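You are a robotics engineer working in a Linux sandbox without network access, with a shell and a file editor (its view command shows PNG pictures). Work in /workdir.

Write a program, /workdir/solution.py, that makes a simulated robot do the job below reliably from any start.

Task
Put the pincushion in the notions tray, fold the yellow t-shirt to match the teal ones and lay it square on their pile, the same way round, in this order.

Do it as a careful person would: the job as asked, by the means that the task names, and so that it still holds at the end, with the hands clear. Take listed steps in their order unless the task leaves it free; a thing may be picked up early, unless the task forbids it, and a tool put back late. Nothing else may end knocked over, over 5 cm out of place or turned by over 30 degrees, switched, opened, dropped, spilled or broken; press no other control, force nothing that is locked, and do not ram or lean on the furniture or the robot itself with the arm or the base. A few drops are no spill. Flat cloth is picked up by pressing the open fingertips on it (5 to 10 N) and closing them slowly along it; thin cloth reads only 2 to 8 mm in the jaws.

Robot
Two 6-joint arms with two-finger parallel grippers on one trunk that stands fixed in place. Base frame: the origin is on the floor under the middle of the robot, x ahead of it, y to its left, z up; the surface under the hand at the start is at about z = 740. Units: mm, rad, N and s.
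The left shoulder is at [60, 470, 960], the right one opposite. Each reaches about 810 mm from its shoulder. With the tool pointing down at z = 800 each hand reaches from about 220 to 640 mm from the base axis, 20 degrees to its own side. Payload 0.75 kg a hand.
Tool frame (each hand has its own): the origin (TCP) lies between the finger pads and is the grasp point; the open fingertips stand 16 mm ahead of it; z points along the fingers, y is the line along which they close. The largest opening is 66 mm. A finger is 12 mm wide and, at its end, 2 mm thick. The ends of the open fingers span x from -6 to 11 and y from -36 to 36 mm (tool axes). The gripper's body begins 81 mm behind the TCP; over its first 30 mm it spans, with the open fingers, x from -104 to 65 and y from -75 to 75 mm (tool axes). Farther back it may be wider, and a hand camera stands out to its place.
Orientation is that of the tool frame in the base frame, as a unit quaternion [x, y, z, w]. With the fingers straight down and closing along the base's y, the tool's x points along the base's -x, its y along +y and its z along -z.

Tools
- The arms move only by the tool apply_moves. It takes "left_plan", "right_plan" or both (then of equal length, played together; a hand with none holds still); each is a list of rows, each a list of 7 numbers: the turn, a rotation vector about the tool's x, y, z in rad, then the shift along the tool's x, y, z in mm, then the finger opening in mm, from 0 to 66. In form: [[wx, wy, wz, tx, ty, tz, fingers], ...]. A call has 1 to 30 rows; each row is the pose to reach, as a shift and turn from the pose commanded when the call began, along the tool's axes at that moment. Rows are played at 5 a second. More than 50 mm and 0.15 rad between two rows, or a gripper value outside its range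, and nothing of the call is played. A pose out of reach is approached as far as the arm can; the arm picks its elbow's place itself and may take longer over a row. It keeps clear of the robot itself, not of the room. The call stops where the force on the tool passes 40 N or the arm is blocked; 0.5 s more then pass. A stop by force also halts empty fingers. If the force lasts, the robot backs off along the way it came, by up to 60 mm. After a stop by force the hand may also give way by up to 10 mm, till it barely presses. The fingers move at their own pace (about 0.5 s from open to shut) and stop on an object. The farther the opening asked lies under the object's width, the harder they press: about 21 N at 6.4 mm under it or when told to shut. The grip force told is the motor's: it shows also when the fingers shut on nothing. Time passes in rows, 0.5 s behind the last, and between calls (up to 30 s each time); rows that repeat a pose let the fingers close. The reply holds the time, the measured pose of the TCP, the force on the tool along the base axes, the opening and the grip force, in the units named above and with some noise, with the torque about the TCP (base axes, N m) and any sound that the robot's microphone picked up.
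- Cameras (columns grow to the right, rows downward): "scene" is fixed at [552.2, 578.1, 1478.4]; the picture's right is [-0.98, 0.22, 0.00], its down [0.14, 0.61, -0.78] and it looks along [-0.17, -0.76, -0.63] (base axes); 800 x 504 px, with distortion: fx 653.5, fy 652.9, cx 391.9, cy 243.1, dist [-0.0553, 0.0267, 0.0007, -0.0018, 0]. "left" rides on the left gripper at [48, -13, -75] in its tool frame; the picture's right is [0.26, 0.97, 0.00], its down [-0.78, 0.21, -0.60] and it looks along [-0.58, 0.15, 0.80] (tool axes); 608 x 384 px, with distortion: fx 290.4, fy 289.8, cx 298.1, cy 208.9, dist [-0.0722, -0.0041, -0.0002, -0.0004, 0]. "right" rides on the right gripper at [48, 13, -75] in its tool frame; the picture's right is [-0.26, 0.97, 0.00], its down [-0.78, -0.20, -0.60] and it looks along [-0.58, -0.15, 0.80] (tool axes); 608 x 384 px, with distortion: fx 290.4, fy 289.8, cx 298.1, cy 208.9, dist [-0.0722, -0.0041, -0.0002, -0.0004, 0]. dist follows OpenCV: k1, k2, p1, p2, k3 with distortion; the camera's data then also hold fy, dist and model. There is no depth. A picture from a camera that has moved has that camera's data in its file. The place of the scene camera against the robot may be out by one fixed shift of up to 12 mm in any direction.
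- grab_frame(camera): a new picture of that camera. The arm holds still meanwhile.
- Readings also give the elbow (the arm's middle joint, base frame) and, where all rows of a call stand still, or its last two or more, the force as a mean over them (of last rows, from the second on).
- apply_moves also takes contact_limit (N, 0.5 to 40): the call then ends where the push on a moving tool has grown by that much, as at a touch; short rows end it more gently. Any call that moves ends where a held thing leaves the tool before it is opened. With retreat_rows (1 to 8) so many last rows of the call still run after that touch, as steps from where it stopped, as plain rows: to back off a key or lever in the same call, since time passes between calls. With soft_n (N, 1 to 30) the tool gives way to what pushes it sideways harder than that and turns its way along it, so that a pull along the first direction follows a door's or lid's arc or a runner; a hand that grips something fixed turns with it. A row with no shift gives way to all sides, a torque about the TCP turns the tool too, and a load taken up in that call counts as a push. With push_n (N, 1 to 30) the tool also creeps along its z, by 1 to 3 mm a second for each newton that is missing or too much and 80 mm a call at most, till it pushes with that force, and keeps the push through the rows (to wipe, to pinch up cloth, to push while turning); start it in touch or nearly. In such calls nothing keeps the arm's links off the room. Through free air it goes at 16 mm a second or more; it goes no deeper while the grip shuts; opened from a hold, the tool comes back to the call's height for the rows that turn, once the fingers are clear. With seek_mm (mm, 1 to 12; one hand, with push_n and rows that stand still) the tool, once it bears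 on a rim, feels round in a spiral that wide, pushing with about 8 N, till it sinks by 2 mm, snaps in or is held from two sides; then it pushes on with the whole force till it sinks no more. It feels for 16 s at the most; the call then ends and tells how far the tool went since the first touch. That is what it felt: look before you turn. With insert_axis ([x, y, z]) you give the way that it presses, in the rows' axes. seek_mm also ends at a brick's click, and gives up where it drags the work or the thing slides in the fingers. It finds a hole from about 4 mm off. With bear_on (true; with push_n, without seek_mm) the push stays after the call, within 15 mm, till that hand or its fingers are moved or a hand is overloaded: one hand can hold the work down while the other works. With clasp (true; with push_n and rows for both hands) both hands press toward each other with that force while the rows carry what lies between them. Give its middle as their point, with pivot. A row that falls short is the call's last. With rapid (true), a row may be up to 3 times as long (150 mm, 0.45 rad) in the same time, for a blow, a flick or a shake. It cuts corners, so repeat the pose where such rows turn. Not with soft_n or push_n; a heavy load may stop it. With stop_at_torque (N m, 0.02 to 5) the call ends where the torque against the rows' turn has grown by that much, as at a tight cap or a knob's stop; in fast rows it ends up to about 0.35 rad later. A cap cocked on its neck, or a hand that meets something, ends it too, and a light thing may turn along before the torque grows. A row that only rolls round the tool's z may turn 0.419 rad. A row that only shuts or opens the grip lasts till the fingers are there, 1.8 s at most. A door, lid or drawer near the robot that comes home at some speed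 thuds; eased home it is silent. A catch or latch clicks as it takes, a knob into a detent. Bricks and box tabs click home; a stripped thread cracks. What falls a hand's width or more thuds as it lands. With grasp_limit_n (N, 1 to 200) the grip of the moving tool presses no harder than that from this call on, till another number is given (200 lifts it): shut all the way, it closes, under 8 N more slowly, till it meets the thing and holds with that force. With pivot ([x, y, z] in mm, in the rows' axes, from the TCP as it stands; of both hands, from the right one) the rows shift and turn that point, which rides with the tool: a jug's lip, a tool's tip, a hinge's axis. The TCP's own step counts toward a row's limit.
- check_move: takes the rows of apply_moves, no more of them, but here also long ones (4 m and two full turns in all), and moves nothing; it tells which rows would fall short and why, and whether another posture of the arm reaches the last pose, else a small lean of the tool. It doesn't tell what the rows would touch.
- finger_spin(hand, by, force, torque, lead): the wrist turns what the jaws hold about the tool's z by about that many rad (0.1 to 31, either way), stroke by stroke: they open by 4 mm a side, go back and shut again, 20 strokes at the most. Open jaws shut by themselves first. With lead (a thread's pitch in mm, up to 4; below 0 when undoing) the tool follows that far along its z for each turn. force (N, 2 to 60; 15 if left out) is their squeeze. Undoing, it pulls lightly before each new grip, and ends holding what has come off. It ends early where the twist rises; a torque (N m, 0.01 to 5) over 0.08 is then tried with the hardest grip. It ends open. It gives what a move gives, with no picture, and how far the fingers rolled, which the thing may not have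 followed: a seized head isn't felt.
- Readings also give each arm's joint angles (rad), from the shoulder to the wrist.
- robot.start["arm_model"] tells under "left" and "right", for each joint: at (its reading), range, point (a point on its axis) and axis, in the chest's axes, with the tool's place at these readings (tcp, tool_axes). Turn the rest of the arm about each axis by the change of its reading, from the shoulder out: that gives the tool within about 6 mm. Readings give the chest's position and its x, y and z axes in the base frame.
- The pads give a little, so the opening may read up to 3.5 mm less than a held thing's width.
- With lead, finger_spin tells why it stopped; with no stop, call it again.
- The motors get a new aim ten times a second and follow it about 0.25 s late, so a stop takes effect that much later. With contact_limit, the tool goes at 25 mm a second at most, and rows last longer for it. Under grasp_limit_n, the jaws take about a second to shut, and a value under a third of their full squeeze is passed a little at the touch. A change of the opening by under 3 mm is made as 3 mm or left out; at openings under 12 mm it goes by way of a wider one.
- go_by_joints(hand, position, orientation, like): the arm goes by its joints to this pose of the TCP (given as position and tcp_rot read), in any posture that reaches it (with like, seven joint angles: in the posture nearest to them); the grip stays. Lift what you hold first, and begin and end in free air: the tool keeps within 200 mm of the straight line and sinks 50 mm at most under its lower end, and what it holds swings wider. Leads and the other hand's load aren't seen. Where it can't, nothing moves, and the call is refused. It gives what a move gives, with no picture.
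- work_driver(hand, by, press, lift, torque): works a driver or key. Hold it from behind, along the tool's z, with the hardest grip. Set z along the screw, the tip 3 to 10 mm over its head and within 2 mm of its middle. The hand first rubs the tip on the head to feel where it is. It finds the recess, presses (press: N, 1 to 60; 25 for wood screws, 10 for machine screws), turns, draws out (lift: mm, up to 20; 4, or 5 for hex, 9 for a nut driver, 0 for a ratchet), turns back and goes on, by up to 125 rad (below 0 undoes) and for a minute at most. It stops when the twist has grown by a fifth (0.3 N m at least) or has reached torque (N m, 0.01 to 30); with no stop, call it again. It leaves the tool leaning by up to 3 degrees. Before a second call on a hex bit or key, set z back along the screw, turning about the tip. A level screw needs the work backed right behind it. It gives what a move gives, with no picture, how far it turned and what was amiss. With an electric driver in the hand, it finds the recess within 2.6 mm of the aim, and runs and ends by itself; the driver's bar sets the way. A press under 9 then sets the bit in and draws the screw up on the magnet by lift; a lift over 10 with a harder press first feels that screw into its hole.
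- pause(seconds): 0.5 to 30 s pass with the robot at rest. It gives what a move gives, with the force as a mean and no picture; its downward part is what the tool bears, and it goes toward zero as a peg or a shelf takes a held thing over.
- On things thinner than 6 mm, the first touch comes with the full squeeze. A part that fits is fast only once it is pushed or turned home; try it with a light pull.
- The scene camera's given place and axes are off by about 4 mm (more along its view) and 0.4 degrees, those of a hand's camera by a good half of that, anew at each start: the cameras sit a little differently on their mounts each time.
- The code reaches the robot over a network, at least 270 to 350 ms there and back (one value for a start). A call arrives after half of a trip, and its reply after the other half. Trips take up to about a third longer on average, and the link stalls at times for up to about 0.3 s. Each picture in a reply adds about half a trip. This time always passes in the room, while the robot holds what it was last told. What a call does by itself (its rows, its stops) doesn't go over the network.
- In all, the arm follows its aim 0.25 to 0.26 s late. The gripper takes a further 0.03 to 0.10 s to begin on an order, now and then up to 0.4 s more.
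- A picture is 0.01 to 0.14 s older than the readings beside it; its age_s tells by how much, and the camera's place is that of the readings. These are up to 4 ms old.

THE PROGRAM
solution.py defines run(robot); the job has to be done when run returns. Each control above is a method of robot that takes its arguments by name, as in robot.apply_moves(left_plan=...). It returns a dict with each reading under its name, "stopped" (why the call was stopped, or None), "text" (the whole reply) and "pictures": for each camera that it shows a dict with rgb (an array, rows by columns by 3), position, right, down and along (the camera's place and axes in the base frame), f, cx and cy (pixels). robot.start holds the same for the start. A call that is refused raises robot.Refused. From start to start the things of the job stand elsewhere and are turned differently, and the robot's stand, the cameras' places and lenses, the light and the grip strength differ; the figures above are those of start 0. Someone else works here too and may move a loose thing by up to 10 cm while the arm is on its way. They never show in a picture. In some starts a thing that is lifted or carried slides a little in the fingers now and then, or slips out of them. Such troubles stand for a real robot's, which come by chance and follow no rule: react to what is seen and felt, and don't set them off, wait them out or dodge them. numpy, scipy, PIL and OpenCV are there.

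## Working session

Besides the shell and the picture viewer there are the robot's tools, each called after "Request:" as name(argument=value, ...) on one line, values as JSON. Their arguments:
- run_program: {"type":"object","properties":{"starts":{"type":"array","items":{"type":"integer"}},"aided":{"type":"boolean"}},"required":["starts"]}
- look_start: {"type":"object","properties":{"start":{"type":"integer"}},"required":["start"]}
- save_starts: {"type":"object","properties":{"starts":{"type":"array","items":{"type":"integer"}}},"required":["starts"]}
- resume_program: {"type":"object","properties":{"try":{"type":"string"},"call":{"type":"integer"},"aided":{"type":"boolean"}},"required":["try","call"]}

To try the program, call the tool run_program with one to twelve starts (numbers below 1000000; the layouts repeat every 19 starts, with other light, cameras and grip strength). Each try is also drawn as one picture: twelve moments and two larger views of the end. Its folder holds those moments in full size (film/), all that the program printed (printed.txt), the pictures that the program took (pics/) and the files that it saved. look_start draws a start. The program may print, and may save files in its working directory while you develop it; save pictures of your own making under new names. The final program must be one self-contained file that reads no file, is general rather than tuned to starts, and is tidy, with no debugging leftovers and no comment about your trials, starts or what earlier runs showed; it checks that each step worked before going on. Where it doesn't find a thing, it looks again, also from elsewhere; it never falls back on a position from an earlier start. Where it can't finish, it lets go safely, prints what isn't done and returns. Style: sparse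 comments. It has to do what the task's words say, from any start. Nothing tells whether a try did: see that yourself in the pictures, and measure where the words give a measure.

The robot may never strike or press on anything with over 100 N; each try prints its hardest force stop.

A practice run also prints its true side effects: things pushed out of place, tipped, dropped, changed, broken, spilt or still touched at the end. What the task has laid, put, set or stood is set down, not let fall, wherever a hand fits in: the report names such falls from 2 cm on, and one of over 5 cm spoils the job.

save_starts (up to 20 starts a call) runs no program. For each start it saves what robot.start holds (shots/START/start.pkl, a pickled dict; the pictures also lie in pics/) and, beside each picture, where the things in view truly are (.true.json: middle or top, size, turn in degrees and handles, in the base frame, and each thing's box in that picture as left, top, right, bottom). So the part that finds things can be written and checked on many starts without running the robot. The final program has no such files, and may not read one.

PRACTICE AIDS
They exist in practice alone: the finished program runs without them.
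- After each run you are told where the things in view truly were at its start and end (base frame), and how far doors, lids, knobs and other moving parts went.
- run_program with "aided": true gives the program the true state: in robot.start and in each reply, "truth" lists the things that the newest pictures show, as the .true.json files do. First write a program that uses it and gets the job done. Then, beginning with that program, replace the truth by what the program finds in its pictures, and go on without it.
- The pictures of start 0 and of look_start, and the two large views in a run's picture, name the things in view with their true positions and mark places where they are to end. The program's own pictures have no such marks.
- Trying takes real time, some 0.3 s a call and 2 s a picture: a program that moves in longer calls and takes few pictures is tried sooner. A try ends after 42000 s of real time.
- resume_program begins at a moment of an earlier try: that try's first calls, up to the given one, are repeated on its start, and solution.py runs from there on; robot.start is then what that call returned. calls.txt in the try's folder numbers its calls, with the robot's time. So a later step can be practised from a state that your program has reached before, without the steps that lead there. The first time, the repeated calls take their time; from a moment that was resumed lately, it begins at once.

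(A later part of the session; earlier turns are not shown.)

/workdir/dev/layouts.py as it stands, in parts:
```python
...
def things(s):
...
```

```bash
cd /workdir; cat dev/hooks.py dev/z1.py dev/build.sh dev/seq.py dev/fake.py tmp/ff.py dev/stacks.py; ls; ls tries 2>/dev/null | tail -5
```

```text
import time, pickle, os, traceback
np.set_printoptions(suppress=True, linewidth=220, precision=1)
T0 = time.time(); DEV = dict(n=0, truth={}, calls=0)
def log(*a):
    with open("log.txt", "a") as f: print(*a, file=f)
def show(m): return np.ascontiguousarray(np.swapaxes(m, 0, 1)[::-1, ::-1])
class Spy:
    def __init__(s, robot): s.r = robot; s.start = robot.start; s.Refused = robot.Refused; s.note(robot.start)
    def note(s, r):
        for t in r.get("truth", []) or []:
            n = t["name"]
            if "teal" in n: n = "teal_top" if t["centre"][2] > 760 else "teal_low"
            if n == "notions tray" and "top" not in t: continue
            DEV["truth"][n] = t
        if "t" in r: DEV["t"] = r["t"]
        return r
    def __getattr__(s, k):
        def f(**kw):
            DEV["calls"] += 1
            return s.note(getattr(s.r, k)(**kw))
        return f
BALLS = np.array([(0, 48, -110, 32), (0, -48, -110, 32), (0, 0, -110, 36), (50, 0, -95, 24), (-98, 0, -140, 34), (-55, 0, -145, 22), (0, 0, -160, 40), (0, 0, -216, 48), (0, 0, -50, 25)], float)
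def balls(h, a):
    R = tool(a[3], a[4:6]); _, pts = joint_lines(h, a[:3] - FINGERTIP * R[:, 2], R)
    return np.vstack([a[:3] + BALLS[:, :3] @ R.T, np.linspace(pts[3], pts[2], 6)]), np.r_[BALLS[:, 3], [48] * 6]
def hand_gap(aims):
    (p, r), (q, s) = (balls(h, aims[h]) for h in HANDS); return (norm(p[:, None] - q) - r[:, None] - s).min()
_move = Rig.move
def move(self, ways, **o):
    rows = self.plan(ways); g = min(hand_gap({**self.aim, **row}) for row in rows)
    if g < 25: log("  GAP", round(g))
    r = _move(self, ways, **o)
    odd = [l for l in self.last["text"].split("\n") if l and not l.startswith(("t:", "left_", "right_", "chest", "left joints allow", "right joints allow", "stop"))]
    if odd: log("  TEXT", odd)
    log(f"  c{DEV['calls']} t={self.last['t']:.1f} w={time.time()-T0:.0f}", *[f"| {h[0]} {self.aim[h].round().astype(int).tolist()} err {self.tip(h)-self.aim[h][:3]} F {np.array(self.last[h+'_ft_force']).round().astype(int)} op {self.opening(h)}" for h in ways], r or "")
    return r
Rig.move = move
_view = Rig.view
def view(self, hand):
    v = _view(self, hand); DEV["n"] += 1; v.n = DEV["n"]
    pickle.dump(dict(hand=hand, place=v.place, axes=v.axes, K=v.K, dist=v.dist, R=v.R, lines=v.lines, read_place=v.read_place, read_axes=v.read_axes,
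                     jpg=cv2.imencode(".png", np.clip(v.rgb * 180, 0, 255).astype(np.uint8))[1], truth=dict(DEV["truth"]), call=DEV["calls"]), open(f"v{v.n:03d}_{hand}.pkl", "wb"))
    return v
Rig.view = view
def mosaic(views, height=5):
    acc = np.zeros(GRID.shape[:2] + (3,), np.float32); W = np.zeros(GRID.shape[:2], np.float32)
    for v in views:
        rgb, seen = top_down(v, height); w = seen * (1.0 / (60 + norm(GRID - v.place[:2]))) ** 6 * 1e14 * np.minimum(depth_in(seen), 20) * np.where(rgb.max(2) < .28, 1e-3, 1)
        acc += rgb * w[..., None]; W += w
    return np.clip(acc / np.maximum(W, 1e-20)[..., None] * 225, 0, 255).astype(np.uint8)[:, :, ::-1].copy()
def shot(job, name, marks=(), views=None, height=5, box=(170, 770, -290, 370), lines=()):
    im = mosaic(views, height); px = lambda p: tuple(int(round(c)) for c in (np.asarray(p[:2]) - ORIGIN) / CELL)
    Y = DEV["truth"].get("yellow t-shirt")
    if Y:
        for c, col in zip(Y["own_corners"] + [Y["neck"]], [(255, 0, 0), (255, 200, 0), (0, 0, 255), (255, 0, 255), (0, 160, 0)]): cv2.circle(im, px(c), 2, col, -1)
    for m in marks: cv2.drawMarker(im, px(m), (0, 0, 0), cv2.MARKER_TILTED_CROSS, 6)
    for l in lines: cv2.polylines(im, [np.array([px(p) for p in l])], True, (200, 0, 0), 1)
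    a, b = px(box[::2]), px(box[1::2]); im = show(im[max(a[1], 0):b[1], max(a[0], 0):b[0]])
    DEV["s"] = DEV.get("s", 0) + 1; cv2.imwrite(f"m{DEV['s']:02d}_{name}.png", im)
    pickle.dump(dict(error=job.rig.error, sides=job.sides, pile=job.pile and vars(job.pile), tray=job.tray and vars(job.tray)), open("state.pkl", "wb"))
    log(f"SHOT {DEV['s']} {name} c{DEV['calls']} v{DEV['n']}", {k: Y[k] for k in ("own_corners", "neck", "lies_open", "top_z", "corners")} if Y else "")
def scene(job, name):
    r = job.rig.robot.grab_frame(camera="scene"); DEV["s"] = DEV.get("s", 0) + 1
    cv2.imwrite(f"s{DEV['s']:02d}_{name}.png", r["pictures"]["scene"]["rgb"][:, :, ::-1])
    Y = DEV["truth"].get("yellow t-shirt")
    log(f"SCENE {DEV['s']} {name} c{DEV['calls']}", {k: Y[k] for k in ("own_corners", "neck", "top_z")} if Y else "", DEV["truth"].get("teal_top", {}).get("centre"))
def hand_pic(job, hand, name):
    v = job.rig.view(hand); DEV["s"] = DEV.get("s", 0) + 1
    cv2.imwrite(f"s{DEV['s']:02d}_{name}.png", np.clip(v.rgb * 220, 0, 255).astype(np.uint8)[:, :, ::-1])
def layout(robot):
    return int(np.argmin(norm(np.array(STARTS) - robot.start["left_position"])))
STARTS = [[288.4,18.2,1037.7],[347.8,56.5,970.0],[342.8,85.1,1005.0],[285.6,46.8,1056.9],[351.0,38.0,1004.6],[347.5,64.6,1024.0],[340.4,94.2,1029.4],[351.7,21.0,969.2],[336.0,109.4,1001.5],[286.6,39.9,1045.4],[341.7,88.3,970.6],[327.7,132.1,1031.3],[321.6,147.2,1045.0],[331.7,122.3,1008.4],[344.3,75.4,970.4],[333.5,116.2,1030.3],[324.5,141.7,1061.6],[338.0,103.2,971.2],[275.7,86.8,1047.9]]
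def own(): return np.array(DEV["truth"]["yellow t-shirt"]["own_corners"])[:, :2]
def which(p):
    if "yellow t-shirt" not in DEV["truth"]: return "?"
    d = norm(own() - p[:2]); return f"{['hem0','hem1','A','B'][d.argmin()]}@{d.min():.0f}"
def traced(name):
    f = getattr(Job, name)
    def g(job, *a, **k):
        if name == "search":
            c = DEV["calls"]; r = f(job, *a, **k)
            if DEV["calls"] > c: log("SEARCHED", a[0])
            return r
        log(f"> {name} c{DEV['calls']}"); r = f(job, *a, **k); log(f"< {name}", r if isinstance(r, (bool, type(None))) else ""); return r
    setattr(Job, name, g)
for _n in ("survey", "take_cushion", "set_cushion", "string_out", "shake_out", "spread", "tuck_side", "fold_sides", "slide_pile", "lay_on_pile", "clear_pile", "let_go", "search"): traced(_n)
_pinch = Job.pinch
def pinch(job, grips, *a, **k):
    log("PINCH", {h: None if g is None else (g[:2].round().tolist(), which(g)) for h, g in grips.items()}); r = _pinch(job, grips, *a, **k); log("  held", r); return r
Job.pinch = pinch
_see = Job.see_shirt
def see_shirt(job, *a, **k):
    s = _see(job, *a, **k); H = s.hem(True); F = s.flat()
    shot(job, "see", marks=list(s.corners()), views=s.views, lines=[H] if H else [])
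    C = F and s.centred(F)
    log("  area", area(s.mask), "hem", H and (which(H[0]), which(H[1])), "flat", F and (F.centre, round(heading(F.axis), 1), np.ptp(s.extent(F)[:, 0]).round(), s.face_up(F), C and s.full_length(C) and round(s.roughness(C), 2)))
    return s
Job.see_shirt = see_shirt
_next = Job.next_lay
def next_lay(*a):
    r = _next(*a); log("NEXT", r[0], r[1] is not None and [which(p) for p in r[1]]); return r
Job.next_lay = staticmethod(next_lay)
_tucked = Shirt.tucked
def tucked(s, frame, sides):
    r = _tucked(s, frame, sides); log("NOTE", "side1" if len(sides) == 1 else "strip", r, frame.centre, round(heading(frame.axis), 1), s.span(frame, np.arange(-340, -40, 40)).round().astype(int).T.tolist(), s.extent(frame)[:, 0]); return r
Shirt.tucked = tucked
def teal():
    T = DEV["truth"]; return [(T[k]["centre"][:2], T[k]["yaw"] + 90) for k in ("teal_top", "teal_low") if k in T]
def est(job): return job.pile.centre.round().tolist(), round(heading(job.pile.axis), 1), round(job.pile.length), round(job.pile.width)
_seep = Job.see_pile
def see_pile(job):
    r = _seep(job); log("PILE", est(job), teal()); return r
Job.see_pile = see_pile
def stack_shot(job, S, name):
    t = DEV["truth"].get("teal_top"); P = Box(t["centre"][:2], toward(t["yaw"] + 90), 199, 180) if t else job.pile; Y = DEV["truth"].get("yellow t-shirt")
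    g = P.point(*np.meshgrid(np.arange(150, -150, -1.), np.arange(150, -150, -1.), indexing="ij")); im = np.clip(top_down(S.views[1], 55, g)[0] * 225, 0, 255).astype(np.uint8)[:, :, ::-1].copy()
    px = lambda p: np.int32(150 - P.local(p)[..., ::-1])
    cv2.polylines(im, [px(S.rim)], True, (0, 0, 255), 1); cv2.rectangle(im, (60, 50), (240, 250), (200, 0, 0), 1)
    for c in (Y["corners"] + [Y["neck"]] if Y else []): cv2.circle(im, tuple(map(int, px(np.array(c[:2])))), 2, (0, 0, 0), -1)
    DEV["s"] = DEV.get("s", 0) + 1; cv2.imwrite(f"k{DEV['s']:02d}_{name}.png", im); b = S.extent(job.pile)
    log("STACK", name, f"v{DEV['n']} c{DEV['calls']}", "untidy", round(S.untidiness(job.pile), 2), "ext", b.round().ravel(), "gaps", round(1 - area(S.mask) / np.ptp(b, axis=0).prod(), 2), "est", P.local(job.pile.centre).round(), round(wrap(heading(job.pile.axis) - heading(P.axis))),
        *(["corners", P.local(np.array(Y["corners"])[:, :2]).round().astype(int).tolist(), "neck", P.local(np.array(Y["neck"][:2])).round(), "top", Y["top_z"], "own", P.local(own()).round().astype(int).tolist(), teal()] if Y else []))
_stack = Job.see_stack
def see_stack(job):
    S = _stack(job)
    if S: stack_shot(job, S, "stack")
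    return S
Job.see_stack = see_stack
_run = run
def run(robot):
    try: vary(layout(robot)); _run(Spy(robot))
    except Exception:
        log(traceback.format_exc()); print(traceback.format_exc()[-300:])
    print("wall", round(time.time() - T0), "t", DEV.get("t"))
def vary(L): pass
FOLDS = 2
def vary(L):
    v = dict(zip((3, 4, 5, 7, 8, 10, 12, 14, 15, 16, 17, 18), "AB" * 6)).get(L, "A"); log("VAR", v)
    if v == "B": FOLD_LINE.update(right=(62.0, 94.0), left=(81.0, 80.0))
#!/bin/sh
cd /workdir; if [ "$1" = clean ]; then cat src/[a-z]_*.py > solution.py; else cat src/[a-z]_*.py dev/hooks.py "$@" > solution.py; fi; python3 -c "import ast;ast.parse(open('solution.py').read())"; wc -l solution.py
import sys,glob,cv2,numpy as np
# seq.py run starts size perrow
run=sys.argv[1]; S=int(sys.argv[3]); per=int(sys.argv[4]); ims=[]
for n in sys.argv[2].split(','):
    for f in sorted(glob.glob(f'runs/{run}_start{n}/[mk][0-9]*.png'),key=lambda f:f.split('/')[-1][1:3]):
        im=cv2.imread(f)
        if im.shape[1]==330: im=im[10:,25:315]
        im=cv2.resize(im,(S,S),interpolation=cv2.INTER_AREA); cv2.putText(im,n+':'+f.split('/')[-1][1:3],(3,12),0,0.45,(0,140,0),1); ims.append(im)
    if len(ims)%per: ims.append(0*ims[0])
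while len(ims)%per: ims.append(0*ims[0])
cv2.imwrite('tmp/a.png',np.vstack([np.hstack(ims[i:i+per]) for i in range(0,len(ims),per)]))
"""kinematic stand-in: checks row limits, draws flat things"""
import sys,os,pickle,numpy as np,cv2
from scipy.spatial.transform import Rotation as Rot
sys.path.insert(0,'/workdir/dev'); os.chdir('/workdir'); import layouts, calib1
class Fake:
    class Refused(Exception): pass
    def __init__(s,n,shape):
        s.start=pickle.load(open(f'/workdir/shots/{n}/start.pkl','rb')); s.T=layouts.things(n); s.T.update({k:v for k,v in layouts.things(n+19).items() if k not in s.T})
        s.p={};s.R={};s.g={};s.m={}; s.t=0; s.shape=shape; s.hold=None; s.rays={}
        for h in('left','right'):
            s.p[h]=np.array(s.start[h+'_position']);s.R[h]=Rot.from_quat(s.start[h+'_tcp_rot']).as_matrix();s.g[h]=66; c=s.start['pictures'][h]
            s.m[h]=s.R[h].T@(c['position']-s.p[h]),s.R[h].T@np.array([c['right'],c['down'],c['along']]).T
            uv=np.stack(np.meshgrid(np.arange(608),np.arange(384)),-1).reshape(-1,2); s.rays[h]=calib1.rays(dict(c,right=np.eye(3)[0],down=np.eye(3)[1],along=np.eye(3)[2]),uv).reshape(384,608,3)
        tr=s.T['notions tray']['top']; s.near=tr[0]-375; s.left=np.clip(tr[1]+670,255,385); s.pin=np.array(s.T['pincushion']['centre'][:2]); s.start['truth']=s.truth()
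    def truth(s):
        s.T["yellow t-shirt"].update(neck=[0,0,0],lies_open=1,top_z=0,corners=[[0,0,0]]*4); s.T['yellow t-shirt']['own_corners']=[[*s.poly()[i],741] for i in s.shape[1]]
        return list(s.T.values())
    def poly(s): return np.array(s.shape[0],float)+[s.near,0]
    def reply(s):
        r={'stopped':None,'text':'','t':s.t}
        for h in s.p: r.update({h+'_position':s.p[h].tolist(),h+'_tcp_rot':Rot.from_matrix(s.R[h]).as_quat().tolist(),h+'_opening':max(s.g[h],50 if s.hold==h else 3),h+'_ft_force':[0,0,0],h+'_joint angles':[0]*7})
        return r
    def go_by_joints(s,hand,position,orientation,like): s.p[hand]=np.array(position);s.R[hand]=Rot.from_quat(orientation).as_matrix(); s.t+=3; return s.reply()
    def pause(s,seconds): s.t+=seconds; return s.reply()
    def apply_moves(s,**k):
        ns={len(v) for n,v in k.items() if n.endswith('_plan')}; assert len(ns)==1 and 1<=min(ns)<=30; s.t+=.85+.2*min(ns); f=3 if k.get('rapid') else 1
        for h in s.p:
            if h+'_plan' not in k: continue
            P=np.array(k[h+'_plan']); assert np.isfinite(P).all(); Q=np.vstack([np.zeros(7),P]); assert np.linalg.norm(np.diff(Q[:,3:6],axis=0),axis=1).max()<=50*f
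            r=Rot.from_rotvec(Q[:,:3]); assert (r[:-1].inv()*r[1:]).magnitude().max()<=.15*f; assert P[:,6].min()>=0 and P[:,6].max()<=66
            s.p[h]=s.p[h]+s.R[h]@P[-1,3:6]; s.R[h]=s.R[h]@r[-1].as_matrix(); s.g[h]=P[-1,6]
            if s.g[h]<50 and s.p[h][2]<782 and np.linalg.norm(s.p[h][:2]-s.pin)<12: s.hold=h
            if s.hold==h: s.pin=s.p[h][:2].copy(); s.hold=h if s.g[h]<55 else None
        return s.reply()
    def grab_frame(s,camera):
        s.t+=.4; c=dict(s.start['pictures'][camera])
        if camera!='scene':
            h=camera; o=s.p[h]+s.R[h]@s.m[h][0]; A=s.R[h]@s.m[h][1]; c.update(position=o,right=A[:,0],down=A[:,1],along=A[:,2]); d=s.rays[h]@A.T
            im=np.zeros((384,608,3),np.float32)+[120,90,80]
            def draw(poly,z,col):
                m=np.zeros((1500,1100),np.uint8); cv2.fillPoly(m,[np.int32((np.array(poly)+[0,900])*16)],255,shift=4); P=(o[:2]+d[...,:2]*(o[2]-z)/np.maximum(-d[...,2:],1e-3)+[0,900]).astype(np.float32)
                a=cv2.remap(m,P[...,0],P[...,1],1)[...,None]/255.; im[:]=im*(1-a)+a*col
            circ=lambda c,r:np.array(c[:2])+r*np.array([[np.cos(a),np.sin(a)] for a in np.arange(0,6.28,.2)])
            draw([[s.near,s.left],[s.near+663,s.left],[s.near+663,s.left-1000],[s.near,s.left-1000]],740,[220,220,220]); draw(s.poly(),743,[200,165,70]); a_=np.arange(-46,47,4.); U=np.c_[s.poly()[8][0]-60+a_**2/48,s.poly()[8][1]+a_]; draw(np.r_[U-[2,0],U[::-1]+[2,0]],743,[150,120,50])
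            t=s.T['notions tray']; draw(layouts.box(t['top'],[170,110],t['yaw']),758,[190,160,112]); a=np.radians(t['yaw']); draw(circ(np.array(t['top'][:2])+48*np.array([np.cos(a),np.sin(a)]),24),758,[220,220,220])
            t=s.T['teal_top']; draw(layouts.box(t['centre'],t['size'],t['yaw']),776,[80,125,128]); a=np.radians(t['yaw']+90); draw(circ(np.array(t['centre'][:2])+60*np.array([np.cos(a),np.sin(a)]),15),776,[60,95,98])
            draw(circ(s.pin,26),758,[110,45,42]); im[cv2.imread(f'/workdir/tmp/mask_{h}.png',0)<90]=20; c['rgb']=cv2.GaussianBlur(im,(0,0),.8).astype(np.uint8)
        return {'pictures':{camera:c},'truth':s.truth(),'stopped':None,'text':''}
T=np.array([[0,142],[230,142],[235,190],[310,215],[353,105],[367,85],[380,65],[392,45],[385,0],[392,-45],[380,-65],[367,-85],[353,-105],[310,-215],[235,-190],[230,-142],[0,-142]])
SH={'N':(T+[30,30],[16,0,13,3]),'F':(T*[-1,1]+[410,30],[0,10,3,7])}
if __name__=='__main__':
    for n in map(int,sys.argv[2:]):
        os.chdir('/workdir'); r=Fake(n,SH[sys.argv[1]]); os.system(f'rm -rf tmp/fake; mkdir -p tmp/fake'); g={}; exec(compile(open('solution.py').read(),'/workdir/solution.py','exec'),g); os.chdir('tmp/fake'); print('start',n); g['run'](r)
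import sys,os; A=sys.argv[1:]; sys.argv=['x']; exec(open('/workdir/dev/fake.py').read().split("if __name__")[0])
for n in map(int,A[1:]):
    os.chdir('/workdir'); r=Fake(n,SH['N']); os.system('rm -rf tmp/fake; mkdir -p tmp/fake'); g={}; exec(compile(open('solution.py').read(),'/workdir/solution.py','exec'),g); g['LAYS']=5; g['Shirt'].roughness=lambda s,f:0.5; g['Shirt'].tucked=lambda s,f,k:True
    J=g['Job']; f=J.slide_pile
    def sp(job,goal):
        f(job,goal); r.T['teal_top']['centre'][:2]=job.pile.centre; r.T['teal_top']['yaw']=g['heading'](job.pile.axis)-90
    J.slide_pile=sp
    os.chdir('tmp/fake'); print('start',n); g['run'](r); os.system(f"grep -Ev '^  c|SHOT' log.txt | cut -c1-150 | tail -{A[0]}")
import sys,glob,cv2,numpy as np
run=sys.argv[1]; idx=int(sys.argv[3]) if len(sys.argv)>3 else 0; ims=[]
for n in sys.argv[2].split(','):
    f=sorted(glob.glob(f'runs/{run}_start{n}/k[0-9]*.png'))
    for g in (f if idx==99 else f[idx:][:1] if idx>=0 else f[idx:][:1]):
        im=cv2.imread(g); cv2.putText(im,n+':'+g.split('/')[-1][1:3],(3,14),0,0.5,(0,140,0),1); ims.append(im)
per=5
while len(ims)%per: ims.append(0*ims[0])
cv2.imwrite('tmp/a.png',np.vstack([np.hstack(ims[i:i+per]) for i in range(0,len(ims),per)]))
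dev
pics
runs
shots
solution.py
src
start0
tmp
```

```bash
cd /workdir; python3 dev/seq.py 023 105,111,112,113 150 13; cat dev/layouts.py; python3 - <<'E'
import sys; sys.path.insert(0,'dev'); import layouts
for n in range(19):
    T=layouts.things(n); T.update({k:v for k,v in layouts.things(n+19).items() if k not in T})
    print(n, 'pin',[round(x) for x in T['pincushion']['centre']], 'tray',[round(x) for x in T['notions tray']['top']], round(T['notions tray']['yaw']), 'teal',[round(x) for x in T['teal_top']['centre']], round(T['teal_top']['yaw']+90), 'shirt', [round(x) for x in T['yellow t-shirt']['centre']] if 'yellow t-shirt' in T else None)
E
```

```text
import json,glob,numpy as np,pickle
def things(s):
    T={}
    for f in glob.glob(f'shots/{s}/pics/*.true.json'):
        for t in json.load(open(f))['things']:
            n=t['name']
            if 'teal' in n: n='teal_top' if t['centre'][2]>760 else 'teal_low'
            if n=='notions tray' and 'top' not in t: continue
            T[n]=t
    return T
def box(c,size,yaw):
    a=np.radians(yaw); R=np.array([[np.cos(a),-np.sin(a)],[np.sin(a),np.cos(a)]])
    return np.array(c[:2])+np.array([[1,1],[1,-1],[-1,-1],[-1,1]])*np.array(size[:2])/2@R.T
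if __name__=='__main__':
  for s in range(19):
    T=things(s); T.update({k:v for k,v in things(s+19).items() if k not in T})
    tr=T['notions tray']; p=T['teal_top']; Y=T['yellow t-shirt']
    B=box(tr['top'],[170,110],tr['yaw']); P=box(p['centre'],p['size'],p['yaw'])
    A=np.array(Y['own_corners'][2])
    print(s,'pin',T['pincushion']['centre'][:2],'heap',Y['centre'][:2],'A',A[:2],'dR %.0f dL %.0f'%(np.hypot(*(A[:2]-[60,-470])),np.hypot(*(A[:2]-[60,470]))),'pile',p['centre'][:2],p['yaw'],'left',P[P[:,1].argmax()].round(),'tray',tr['top'][:2],'left',B[B[:,1].argmax()].round())
0 pin [277, 97, 756] tray [617, -439, 745] -54 teal [393, -470, 770] -7 shirt [506, -80, 770]
1 pin [306, 87, 756] tray [605, -369, 745] -76 teal [365, -385, 770] 20 shirt [426, -86, 770]
2 pin [290, 159, 756] tray [538, -276, 745] -96 teal [327, -316, 770] 15 shirt [355, -55, 770]
3 pin [307, 95, 756] tray [553, -401, 745] -57 teal [324, -542, 770] 9 shirt [359, -178, 770]
4 pin [285, 117, 756] tray [616, -370, 745] -72 teal [398, -420, 770] 8 shirt [424, -6, 770]
5 pin [235, 51, 756] tray [556, -327, 745] -76 teal [332, -437, 770] -6 shirt [377, -43, 770]
6 pin [270, 206, 756] tray [606, -446, 745] -126 teal [363, -457, 770] 14 shirt [382, -97, 770]
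7 pin [243, 20, 756] tray [563, -353, 745] -53 teal [302, -362, 770] 12 shirt [401, -94, 770]
8 pin [327, 175, 756] tray [648, -386, 745] -126 teal [425, -396, 770] -2 shirt [441, -43, 770]
9 pin [258, 177, 756] tray [617, -445, 745] -96 teal [391, -417, 770] 23 shirt [476, -86, 770]
10 pin [362, 216, 756] tray [574, -350, 745] -75 teal [354, -443, 770] -10 shirt [442, -6, 770]
11 pin [291, 281, 756] tray [559, -308, 745] -102 teal [299, -260, 770] 4 shirt [370, -57, 770]
12 pin [347, 258, 756] tray [554, -243, 745] -84 teal [343, -369, 770] -1 shirt [494, 44, 770]
13 pin [247, 214, 756] tray [551, -396, 745] -63 teal [316, -424, 770] 1 shirt [394, 4, 770]
14 pin [427, 165, 756] tray [609, -320, 745] -62 teal [375, -326, 770] -12 shirt [494, -9, 770]
15 pin [226, 223, 756] tray [567, -247, 745] -118 teal [324, -361, 770] 16 shirt [343, -18, 770]
16 pin [369, 205, 756] tray [587, -269, 745] -72 teal [338, -443, 770] 14 shirt [373, 45, 770]
17 pin [318, 205, 756] tray [559, -352, 745] -74 teal [314, -347, 770] 11 shirt [360, -60, 770]
18 pin [362, 185, 756] tray [633, -359, 745] -82 teal [416, -344, 770] -4 shirt [455, -119, 770]
```

View /workdir/tmp/a.png

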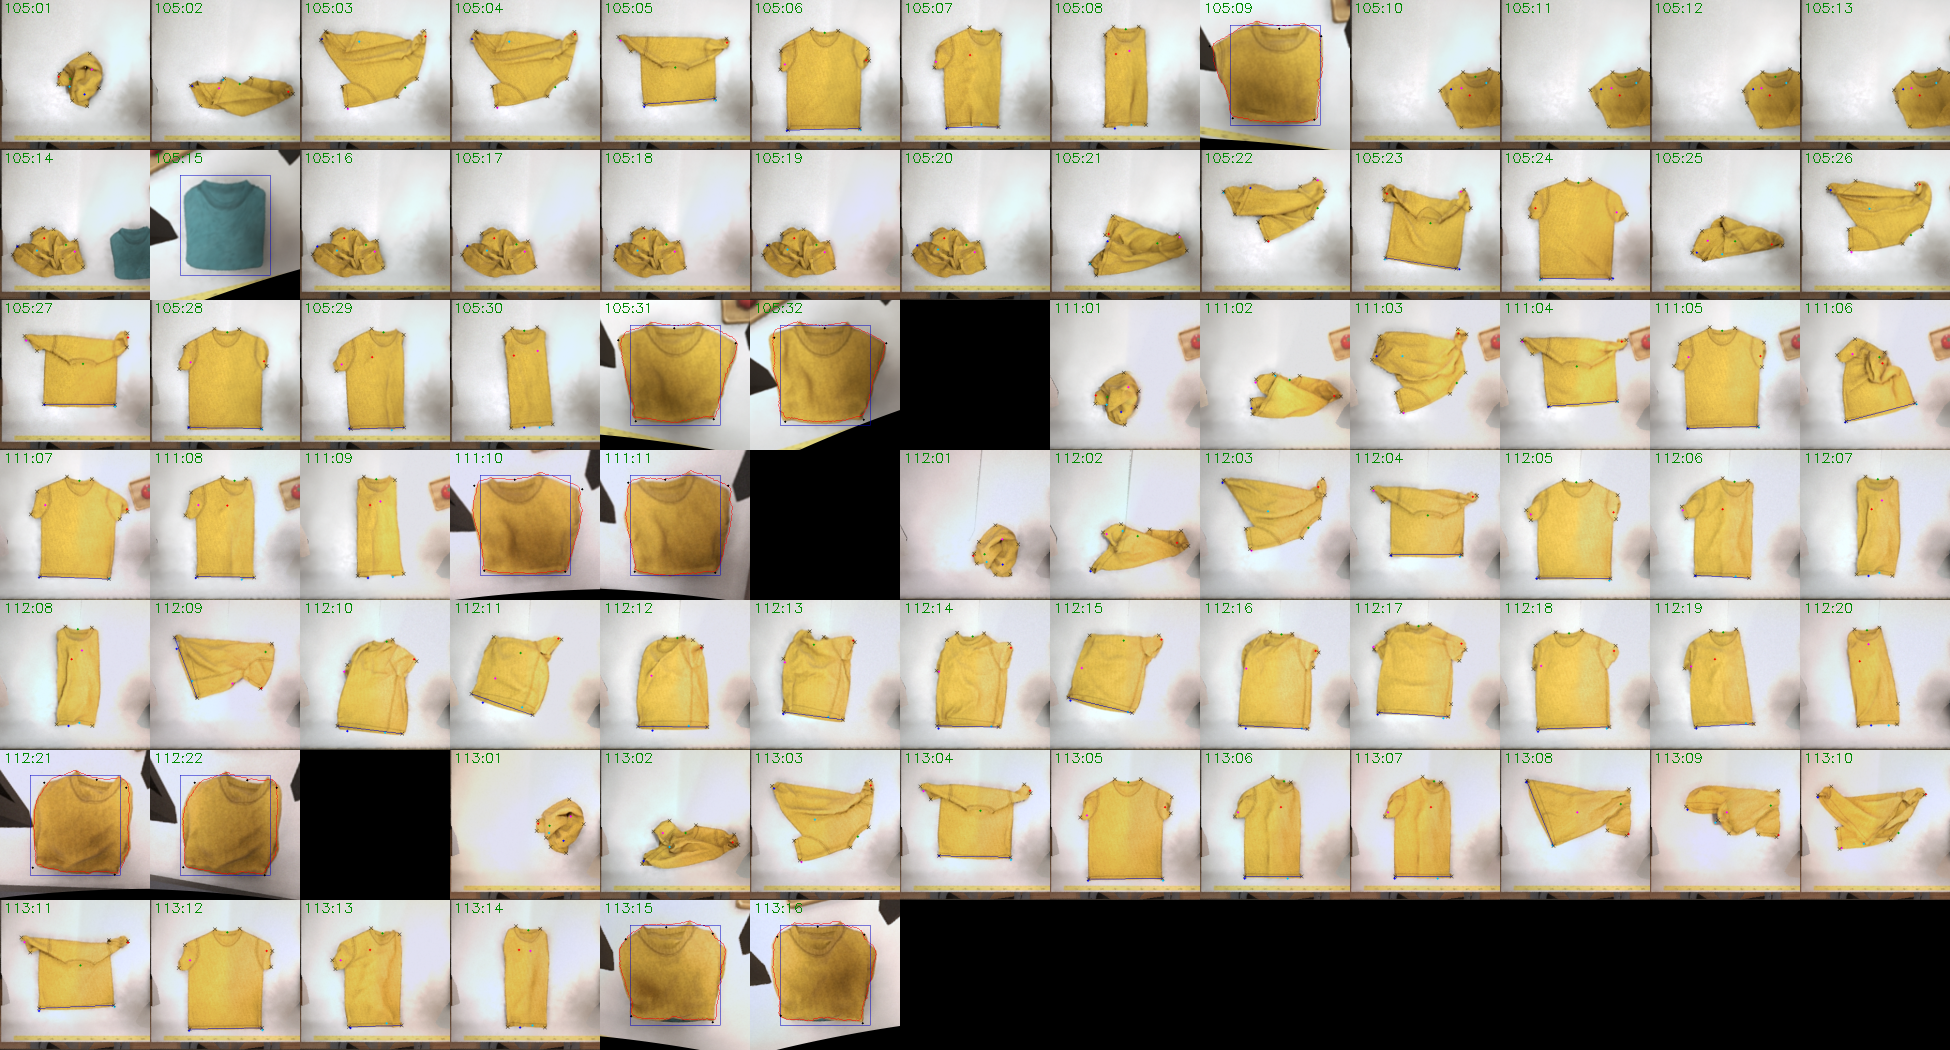

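```bash
cd /workdir; for r in 020 021 022 023; do for d in runs/${r}_start*; do echo "== $d $(grep -h VAR $d/log.txt)"; grep -hE "^NOTE strip|^STACK" $d/log.txt | cut -c1-330 | sed -e 's/, /,/g' -e 's/\[(\[.*//' ; done; done | cut -c1-260 | head -150; diff <(grep -n "FOLD_LINE =\|SIDE_PATH =\|SHOULDER_GRIP,\|FOLD_GRIP,\|PILE_PATH =" tmp/src_022/f_job.py) <(grep -n "FOLD_LINE =\|SIDE_PATH =\|SHOULDER_GRIP,\|FOLD_GRIP,\|PILE_PATH =" src/f_job.py)
```

```text
== runs/020_start0 VAR ('A', 56, -20, 0)
NOTE strip [638.2  13. ] 0.3 [152.1 152.4 154.4 158.4 158.4 160.4 160.4 160.4 160.4 160.4 166.4 170.2 174.1 172.4] [-380.   -86.7    3.5   91.2]
STACK stack v41 c120 corners [[83.0,7.0],[-8.0,181.0],[-137.0,79.0],[-48.0,-60.0]] neck [60. 52.] top 820.0 teal [390.0,-491.0,770.0] -92.0 ext [-144.  -88.   79.  146.] est [-0. 17.]
STACK stack v44 c129 corners [[83.0,7.0],[-74.0,180.0],[-137.0,77.0],[-49.0,-60.0]] neck [59. 52.] top 820.0 teal [390.0,-491.0,770.0] -92.0 ext [-144.  -88.   79.  143.] est [-0. 17.]
== runs/020_start1 VAR ('B', 56, -20, 0)
NOTE strip [634.5  21.6] 1.4 [142.1 144.1 148.1 152.1 158.  160.1 162.1 164.1 162.1 164.  166.  168.1 170.1 170.1] [-375.5  -84.9   10.6   91.3]
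STACK stack v45 c136 corners [[64.0,-50.0],[43.0,108.0],[-117.0,78.0],[-79.0,-88.0]] neck [72. 11.] top 825.0 teal [365.0,-385.0,770.0] -70.0 ext [-124.  -93.   84.  120.] est [ 8. -5.]
STACK stack v48 c145 corners [[64.0,-50.0],[44.0,106.0],[-117.0,78.0],[-80.0,-88.0]] neck [72. 11.] top 825.0 teal [366.0,-387.0,770.0] -70.0 ext [-125.  -95.   84.  109.] est [ 8. -3.]
== runs/020_start11 VAR ('B', 44, -20, 14)
NOTE strip [636.3  25.7] -0.3 [151.3 149.1 152.8 153.3 155.3 155.3 155.3 155.4 153.3 154.6 157.4 160.9 163.4 163.4] [-380.1  -80.3    4.    84.1]
STACK stack v48 c145 corners [[64.0,-45.0],[59.0,85.0],[-109.0,58.0],[-84.0,-97.0]] neck [57. -5.] top 825.0 teal [299.0,-260.0,770.0] -86.0 ext [-120.  -98.   80.   95.] est [ 2. -1.]
== runs/020_start12 VAR ('C', 44, -20, 14)
NOTE strip [633.4  79. ] 5.6 [150.5 150.5 154.5 154.5 154.5 156.5 156.5 158.5 158.5 158.5 162.4 168.4 170.5 172.5] [-375.8  -86.9   11.8   85.3]
STACK stack v44 c131 corners [[80.0,6.0],[10.0,184.0],[-111.0,130.0],[-81.0,-30.0]] neck [68. 57.] top 824.0 teal [346.0,-410.0,770.0] -82.0 ext [-138. -201.   80.  239.] est [-2. 41.]
STACK stack v47 c141 corners [[80.0,8.0],[14.0,187.0],[-113.0,129.0],[-81.0,-30.0]] neck [67. 58.] top 824.0 teal [351.0,-419.0,770.0] -79.0 ext [-138. -197.   84.  239.] est [-3. 50.]
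== runs/020_start13 VAR ('A', 56, -36, 14)
NOTE strip [676.6  28.9] 2.7 [152.1 154.2 156.2 156.2 156.2 156.2 158.2 156.2 158.2 154.2 160.2 164.2 166.2 164.1] [-384.7  -83.3   -2.1   83.3]
STACK stack v46 c138 corners [[40.0,-36.0],[41.0,115.0],[-120.0,63.0],[-82.0,-95.0]] neck [59. 20.] top 831.0 teal [316.0,-424.0,770.0] -89.0 ext [-123. -101.   71.  119.] est [-2. -1.]
STACK stack v49 c147 corners [[39.0,-37.0],[41.0,112.0],[-120.0,63.0],[-83.0,-95.0]] neck [60. 18.] top 831.0 teal [316.0,-429.0,770.0] -89.0 ext [-121. -102.   73.  105.] est [-2.  4.]
== runs/020_start14 VAR ('B', 56, -36, 14)
NOTE strip [632.8  24.6] -0.1 [154. 158. 162. 162. 164. 166. 166. 166. 164. 164. 166. 166. 176. 178.] [-376.9  -92.8    5.1   87.2]
STACK stack v46 c135 corners [[43.0,247.0],[13.0,437.0],[-149.0,394.0],[-84.0,226.0]] neck [ 41. 368.] top 783.0 teal [375.0,-326.0,770.0] -102.0 ext [-196. -240. -105.  149.] est [5. 1.]
STACK stack v49 c144 corners [[43.0,247.0],[13.0,437.0],[-149.0,394.0],[-84.0,226.0]] neck [ 41. 368.] top 783.0 teal [375.0,-326.0,770.0] -102.0 ext [-216. -240. -105.  241.] est [5. 1.]
== runs/020_start17 VAR ('C', 56, -36, 14)
== runs/020_start2 VAR ('C', 56, -20, 0)
NOTE strip [634.9  33.1] 0.3 [128.6 132.8 134.9 140.4 146.3 152.9 155.  156.5 157.  159.  161.  165.1 167.1 167.1] [-375.1  -80.7    9.4   89.1]
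STACK stack v39 c112 corners [[48.0,-78.0],[58.0,108.0],[-107.0,81.0],[-88.0,-90.0]] neck [85. 30.] top 831.0 teal [327.0,-316.0,770.0] -75.0 ext [-119.  -91.   90.  107.] est [-6.  4.]
STACK stack v42 c121 corners [[50.0,-77.0],[58.0,104.0],[-108.0,80.0],[-87.0,-91.0]] neck [84. 32.] top 831.0 teal [327.0,-317.0,770.0] -76.0 ext [-121.  -92.   90.  105.] est [-5.  5.]
== runs/020_start4 VAR ('A', 56, -20, 18)
NOTE strip [635.1  22.7] -0.2 [148.3 152.1 154.3 158.2 164.2 166.3 170.3 170.3 170.3 168.3 170.3 174.3 174.3 170.3] [-383.3  -87.4    7.    91.2]
STACK stack v49 c152 corners [[75.0,10.0],[10.0,189.0],[-120.0,112.0],[-42.0,-55.0]] neck [63. 60.] top 817.0 teal [399.0,-429.0,770.0] -80.0 ext [-127.  -81.   74.  180.] est [3. 7.]
STACK stack v52 c162 corners [[75.0,10.0],[-54.0,189.0],[-122.0,107.0],[-42.0,-55.0]] neck [63. 59.] top 817.0 teal [401.0,-441.0,770.0] -80.0 ext [-128.  -93.   75.  163.] est [ 3. 20.]
== runs/020_start6 VAR ('B', 56, -20, 18)
NOTE strip [634.4  31. ] 4.1 [132.2 138.2 144.1 146.3 148.3 150.3 150.3 154.2 156.2 157.8 160.  164.  162.3 166. ] [-377.4  -82.8    6.6   87.3]
STACK stack v42 c122 corners [[75.0,-22.0],[40.0,113.0],[-121.0,64.0],[-73.0,-101.0]] neck [57. 19.] top 828.0 teal [363.0,-457.0,770.0] -76.0 ext [-127. -101.   76.  108.] est [-0.  8.]
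STACK stack v45 c131 corners [[75.0,-22.0],[42.0,105.0],[-121.0,64.0],[-73.0,-101.0]] neck [57. 19.] top 828.0 teal [363.0,-457.0,770.0] -76.0 ext [-127. -100.   77.  103.] est [-0.  8.]
== runs/020_start8 VAR ('C', 56, -20, 18)
NOTE strip [658.4  43.2] 1.5 [162.4 164.4 166.4 168.4 170.4 170.4 172.4 174.2 174.4 174.4 176.4 180.1 180.4 178.2] [-379.1  -91.     4.5   89.5]
STACK stack v41 c120 corners [[63.0,-89.0],[56.0,110.0],[-98.0,87.0],[-86.0,-89.0]] neck [81.  7.] top 832.0 teal [425.0,-396.0,770.0] -92.0 ext [-106. -103.   92.  110.] est [-2. -2.]
STACK stack v44 c129 corners [[63.0,-89.0],[55.0,100.0],[-98.0,87.0],[-86.0,-89.0]] neck [81.  7.] top 832.0 teal [425.0,-396.0,770.0] -92.0 ext [-104. -103.   92.  108.] est [-2. -2.]
== runs/020_start9 VAR ('A', 44, -20, 14)
NOTE strip [638.1  18. ] 0.6 [162.1 164.1 164.1 164.1 162.1 162.1 160.1 162.1 162.1 162.1 164.1 168.1 172.1 170.1] [-380.6  -85.1    1.4   86.9]
STACK stack v44 c130 corners [[65.0,-73.0],[74.0,107.0],[-92.0,105.0],[-89.0,-74.0]] neck [79. 10.] top 827.0 teal [403.0,-440.0,770.0] -63.0 ext [-105. -115.   92.   96.] est [ 4. 24.]
== runs/021_start0 
== runs/021_start10 
== runs/021_start16 
== runs/021_start3 
== runs/021_start5 
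== runs/021_start9 
== runs/022_start0 VAR 1
NOTE strip [629.5  23.9] 2.9 [146.3 148.5 150.5 156.2 158.5 162.3 164.4 166.4 168.1 166.4 170.4 174.3 176.4 178.2] [-377.1  -89.1   11.    93.8]
STACK stack v39 c114 corners [[66.0,-108.0],[79.0,94.0],[-93.0,91.0],[-106.0,-67.0]] neck [97. -7.] top 820.0 teal [367.0,-192.0,770.0] -78.0 ext [-109. -115.  113.   99.] est [-7.  5.]
STACK stack v42 c125 corners [[79.0,90.0],[-94.0,91.0],[-107.0,-69.0],[67.0,-108.0]] neck [97. -8.] top 819.0 teal [385.0,-472.0,770.0] -102.0 ext [-118. -118.  108.   98.] est [ 1. -4.]
== runs/022_start1 VAR 2
NOTE strip [631.5  23.5] 1.4 [160.4 164.4 162.4 164.4 164.4 166.2 164.4 164.4 162.4 162.4 162.4 164.4 168.3 166.4] [-374.5  -83.9    9.4   84.2]
STACK stack v49 c153 corners [[72.0,-120.0],[80.0,92.0],[-88.0,87.0],[-88.0,-82.0]] neck [89.  4.] top 814.0 teal [364.0,-177.0,770.0] -90.0 ext [-102. -118.  106.   96.] est [ 6. -3.]
STACK stack v52 c164 corners [[72.0,-121.0],[84.0,84.0],[-89.0,86.0],[-88.0,-84.0]] neck [89.  3.] top 815.0 teal [367.0,-382.0,770.0] -71.0 ext [-102. -119.  109.  101.] est [ 1. -9.]
== runs/022_start11 VAR 2
NOTE strip [635.9  36.9] 0.3 [146.  152.1 160.  166.1 172.  174.1 178.1 178.3 180.3 178.3 180.3 180.3 178.3 176.3] [-371.5  -92.1   14.4   91.6]
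STACK stack v44 c134 corners [[81.0,78.0],[-79.0,82.0],[-102.0,-90.0],[59.0,-107.0]] neck [ 98. -24.] top 825.0 teal [301.0,-161.0,770.0] -88.0 ext [-103. -110.  113.   98.] est [-2. -1.]
STACK stack v47 c144 corners [[83.0,76.0],[-79.0,82.0],[-103.0,-89.0],[57.0,-109.0]] neck [ 98. -25.] top 825.0 teal [294.0,-254.0,770.0] -88.0 ext [-113. -104.  109.  102.] est [  3. -10.]
== runs/022_start12 VAR 3
== runs/022_start13 VAR 1
NOTE strip [641.2  17.4] -0.6 [166.8 167.1 169.1 169.1 169.1 169.1 169.1 170.3 170.8 169.1 172.4 175.1 175.1 173.1] [-376.1  -86.7   10.3   87.8]
STACK stack v48 c148 corners [[74.0,-100.0],[85.0,89.0],[-93.0,88.0],[-96.0,-77.0]] neck [86. -7.] top 820.0 teal [345.0,-176.0,770.0] -88.0 ext [-104. -114.  106.   96.] est [-5. -2.]
STACK stack v51 c159 corners [[84.0,89.0],[-95.0,87.0],[-96.0,-77.0],[74.0,-100.0]] neck [86. -6.] top 820.0 teal [313.0,-422.0,770.0] -91.0 ext [-108. -115.  104.   99.] est [-3. -5.]
== runs/022_start14 VAR 2
NOTE strip [629.   34.6] 3.6 [148.1 152.  154.2 156.2 160.  158.2 160.2 160.2 162.2 160.1 162.  164.2 164.2 164.2] [-377.9  -83.5   10.1   83.9]
== runs/022_start2 VAR 3
NOTE strip [614.6  85.9] 10.8 [125.6 133.8 136.5 144.  147.  149.  154.5 157.2 162.4 166.4 172.3 180.2 188.7 193.6] [-385.3  -93.2    8.9  102.9]
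STACK stack v43 c129 corners [[83.0,-48.0],[51.0,117.0],[-95.0,92.0],[-100.0,-72.0]] neck [88. -1.] top 827.0 teal [325.0,-167.0,770.0] -88.0 ext [-106. -109.  100.  118.] est [-12.   4.]
STACK stack v46 c140 corners [[83.0,-49.0],[50.0,110.0],[-99.0,87.0],[-102.0,-74.0]] neck [88. -2.] top 827.0 teal [325.0,-324.0,770.0] -79.0 ext [-111. -116.   98.  107.] est [-6.  9.]
== runs/022_start3 VAR 3
== runs/022_start4 VAR 1
== runs/022_start6 VAR 2
NOTE strip [627.9  20.5] -0.5 [148.2 152.2 156.3 158.4 162.2 166.1 166.4 168.2 170.4 170.4 174.2 176.4 178.4 178.2] [-374.6  -87.6    8.4   93.4]
STACK stack v52 c163 corners [[87.0,96.0],[-79.0,92.0],[-96.0,-80.0],[58.0,-124.0]] neck [91.  3.] top 823.0 teal [359.0,-183.0,770.0] -89.0 ext [-101. -120.  109.  104.] est [-6.  3.]
STACK stack v55 c174 corners [[58.0,-125.0],[85.0,93.0],[-81.0,91.0],[-96.0,-81.0]] neck [92.  2.] top 823.0 teal [363.0,-456.0,770.0] -76.0 ext [-101. -122.  109.  102.] est [-5.  3.]
== runs/022_start8 VAR 3
== runs/022_start9 VAR 1
NOTE strip [626.3  19. ] -0.8 [138.1 142.2 148.6 152.2 156.5 158.5 164.2 164.5 166.5 168.5 170.5 174.6 172.3 170.6] [-375.2  -86.5   14.9   87.9]
STACK stack v46 c136 corners [[88.0,77.0],[-96.0,81.0],[-95.0,-78.0],[53.0,-104.0]] neck [95.  2.] top 821.0 teal [359.0,-176.0,770.0] -89.0 ext [ -98. -115.  106.   93.] est [1. 3.]
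STACK stack v49 c147 corners [[55.0,-103.0],[87.0,78.0],[-97.0,79.0],[-95.0,-81.0]] neck [94.  3.] top 821.0 teal [388.0,-421.0,770.0] -69.0 ext [-103. -117.  106.   96.] est [ 3. -3.]
== runs/023_start100 VAR A
== runs/023_start102 VAR A
== runs/023_start103 VAR B
== runs/023_start105 VAR A
NOTE strip True [645.5  28.9] 1.2 [[-76,-81,-80,-79,-79,-78,-77,-76],[82,81,81,80,79,78,77,74]] [-386.6    1.4]
STACK stack v45 c144 untidy 1.83 ext [-98. -93. 105. 128.] gaps 0.16 est [ 3. -3.] 0 corners [[77,-93],[58,131],[-87,84],[-89,-79]] neck [93. -8.] top 820.0 own [[61,94],[60,-46],[24,25],[57,53]] 
STACK stack v60 c196 untidy inf ext [-170.  195. -160.  236.] gaps 0.43 est [2. 0.] 3 corners [[-48,609],[-194,682],[-184,433],[-64,455]] neck [-88. 499.] top 795.0 own [[-134,680],[-135,602],[-80,588],[-105,460]] 
NOTE strip True [639.2  32.2] 4.7 [[-81,-80,-80,-79,-76,-77,-76,-75],[80,79,80,80,79,77,80,77]] [-381.9    4.5]
STACK stack v99 c345 untidy 2.45 ext [-100. -121.  101.  113.] gaps 0.2 est [ 5. -4.] 0 corners [[63,-122],[69,113],[-93,79],[-88,-77]] neck [93.  2.] top 819.0 own [[79,95],[60,-104],[72,-39],[58,8]] 
STACK stack v102 c358 untidy 2.11 ext [-104. -127.  100.   99.] gaps 0.19 est [10.  4.] 4 corners [[75,101],[-93,79],[-89,-77],[64,-123]] neck [94.  0.] top 819.0 own [[78,91],[58,-100],[72,-41],[58,6]] 
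== runs/023_start107 VAR A
NOTE strip True [649.9  21.7] -3.9 [[-74,-80,-82,-77,-72,-72,-67,-62],[70,75,81,84,87,89,94,92]] [-391.    -4.1]
STACK stack v43 c138 untidy 0.46 ext [-96. -88. 104.  96.] gaps 0.08 est [-7. -3.] 0 corners [[75,-86],[84,88],[-100,83],[-97,-77]] neck [94.  6.] top 826.0 own [[50,17],[65,-54],[24,28],[46,-13]] 
STACK stack v46 c151 untidy 0.62 ext [-90. -87. 113.  94.] gaps 0.08 est [-15.  -4.] 2 corners [[76,-86],[78,97],[-99,83],[-97,-77]] neck [95.  5.] top 826.0 own [[51,17],[66,-55],[25,28],[46,-13]] 
== runs/023_start109 VAR A
NOTE strip True [647.1  27.6] 1.7 [[-71,-75,-78,-79,-78,-77,-75,-72],[79,76,76,75,76,73,80,82]] [-384.4    5.9]
STACK stack v43 c139 untidy 0.84 ext [-105.  -97.  105.   96.] gaps 0.14 est [ 0. -3.] -1 corners [[64,-100],[75,88],[-92,81],[-100,-71]] neck [93. 10.] top 833.0 own [[54,30],[25,-31],[32,8],[39,-9]] 
STACK stack v46 c152 untidy 1.0 ext [-106.  -98.   98.   94.] gaps 0.13 est [ 4. -2.] 4 corners [[74,89],[-95,80],[-100,-71],[64,-100]] neck [92. 11.] top 833.0 own [[53,31],[25,-31],[31,8],[39,-8]] 
== runs/023_start110 VAR A
== runs/023_start111 VAR A
NOTE strip True [647.7  15.4] -0.1 [[-90,-84,-80,-78,-74,-70,-68,-67],[80,80,82,80,80,80,82,79]] [-389.8   -1.8]
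STACK stack v49 c162 untidy 1.82 ext [ -97. -112.  107.  108.] gaps 0.16 est [-1. -3.] -1 corners [[71,-114],[79,102],[-92,82],[-93,-80]] neck [90. 20.] top 813.0 own [[65,49],[47,-110],[62,-24],[41,-1]] 
STACK stack v52 c175 untidy 1.58 ext [-105. -119.  103.   96.] gaps 0.15 est [4. 2.] 3 corners [[79,-106],[85,94],[-93,80],[-95,-81]] neck [91. 20.] top 814.0 own [[64,49],[48,-109],[62,-25],[40,-2]] 
== runs/023_start112 VAR A
NOTE strip True [648.8  75.5] 10.2 [[-73,-80,-80,-80,-78,-73,-71,-68],[85,80,78,83,81,78,77,71]] [-398.1   -6.8]
STACK stack v69 c236 untidy 1.56 ext [ -97. -102.  107.   90.] gaps 0.12 est [ 2. -8.] -2 corners [[74,-103],[84,61],[-85,84],[-100,-80]] neck [ 91. -43.] top 827.0 own [[58,35],[36,-84],[22,-12],[56,-10]] 
STACK stack v72 c249 untidy 1.51 ext [-102.  -98.  102.   93.] gaps 0.13 est [ 4. -8.] 1 corners [[74,-103],[85,60],[-85,84],[-100,-80]] neck [ 90. -44.] top 827.0 own [[58,34],[36,-85],[22,-12],[56,-11]] 
== runs/023_start113 VAR A
NOTE strip True [645.1   5.8] -3.9 [[-83,-81,-80,-79,-78,-78,-75,-68],[72,76,83,86,88,91,100,98]] [-392.3   -1. ]
STACK stack v57 c192 untidy 1.5 ext [ -93. -101.  106.  112.] gaps 0.16 est [ 3. -0.] 0 corners [[82,-75],[72,98],[-82,88],[-94,-76]] neck [95. 17.] top 831.0 own [[73,28],[62,-92],[51,-30],[31,10]] 
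STACK stack v60 c205 untidy 1.26 ext [-103. -108.  101.  100.] gaps 0.17 est [7. 4.] 4 corners [[76,96],[-82,89],[-97,-76],[81,-78]] neck [96. 14.] top 831.0 own [[74,26],[60,-95],[50,-32],[30,8]] 
== runs/023_start98 VAR B
== runs/023_start99 VAR B
1,2c1,3
< 16:FOLD_GRIP, FOLD_LEAN = 54.0, {"left": 30.0, "right": -18.0}
< 19:FOLD_LINE = {"right": (82.0, 81.0), "left": (85.0, 72.0)}
---
> 17:FOLD_LINE = {"right": (68.0, 88.0), "left": (85.0, 76.0)}
> 18:SHOULDER_GRIP, TOP_HALF = -55.0, 198.0
> 19:FOLD_GRIP, FOLD_LEAN = 54.0, {"left": 30.0, "right": -18.0}
4,5c5,6
< 24:PILE_PATH = [(120, 260), (120, 260), (120, 255), (105, 222, 20), (15, 150, 20), (-55, 85, 20), (-85, 58, 12)]
< 317:        places = {side: (SHOULDER_GRIP, upper), other(side): (hem, lower)}
---
> 24:PILE_PATH = [(120, 260, 30), (120, 260, 30), (120, 255, 30), (105, 222, 20), (15, 150, 20), (-55, 85, 20), (-85, 58, 12)]
> 379:        places = {side: (SHOULDER_GRIP, upper), other(side): (hem, lower)}
```

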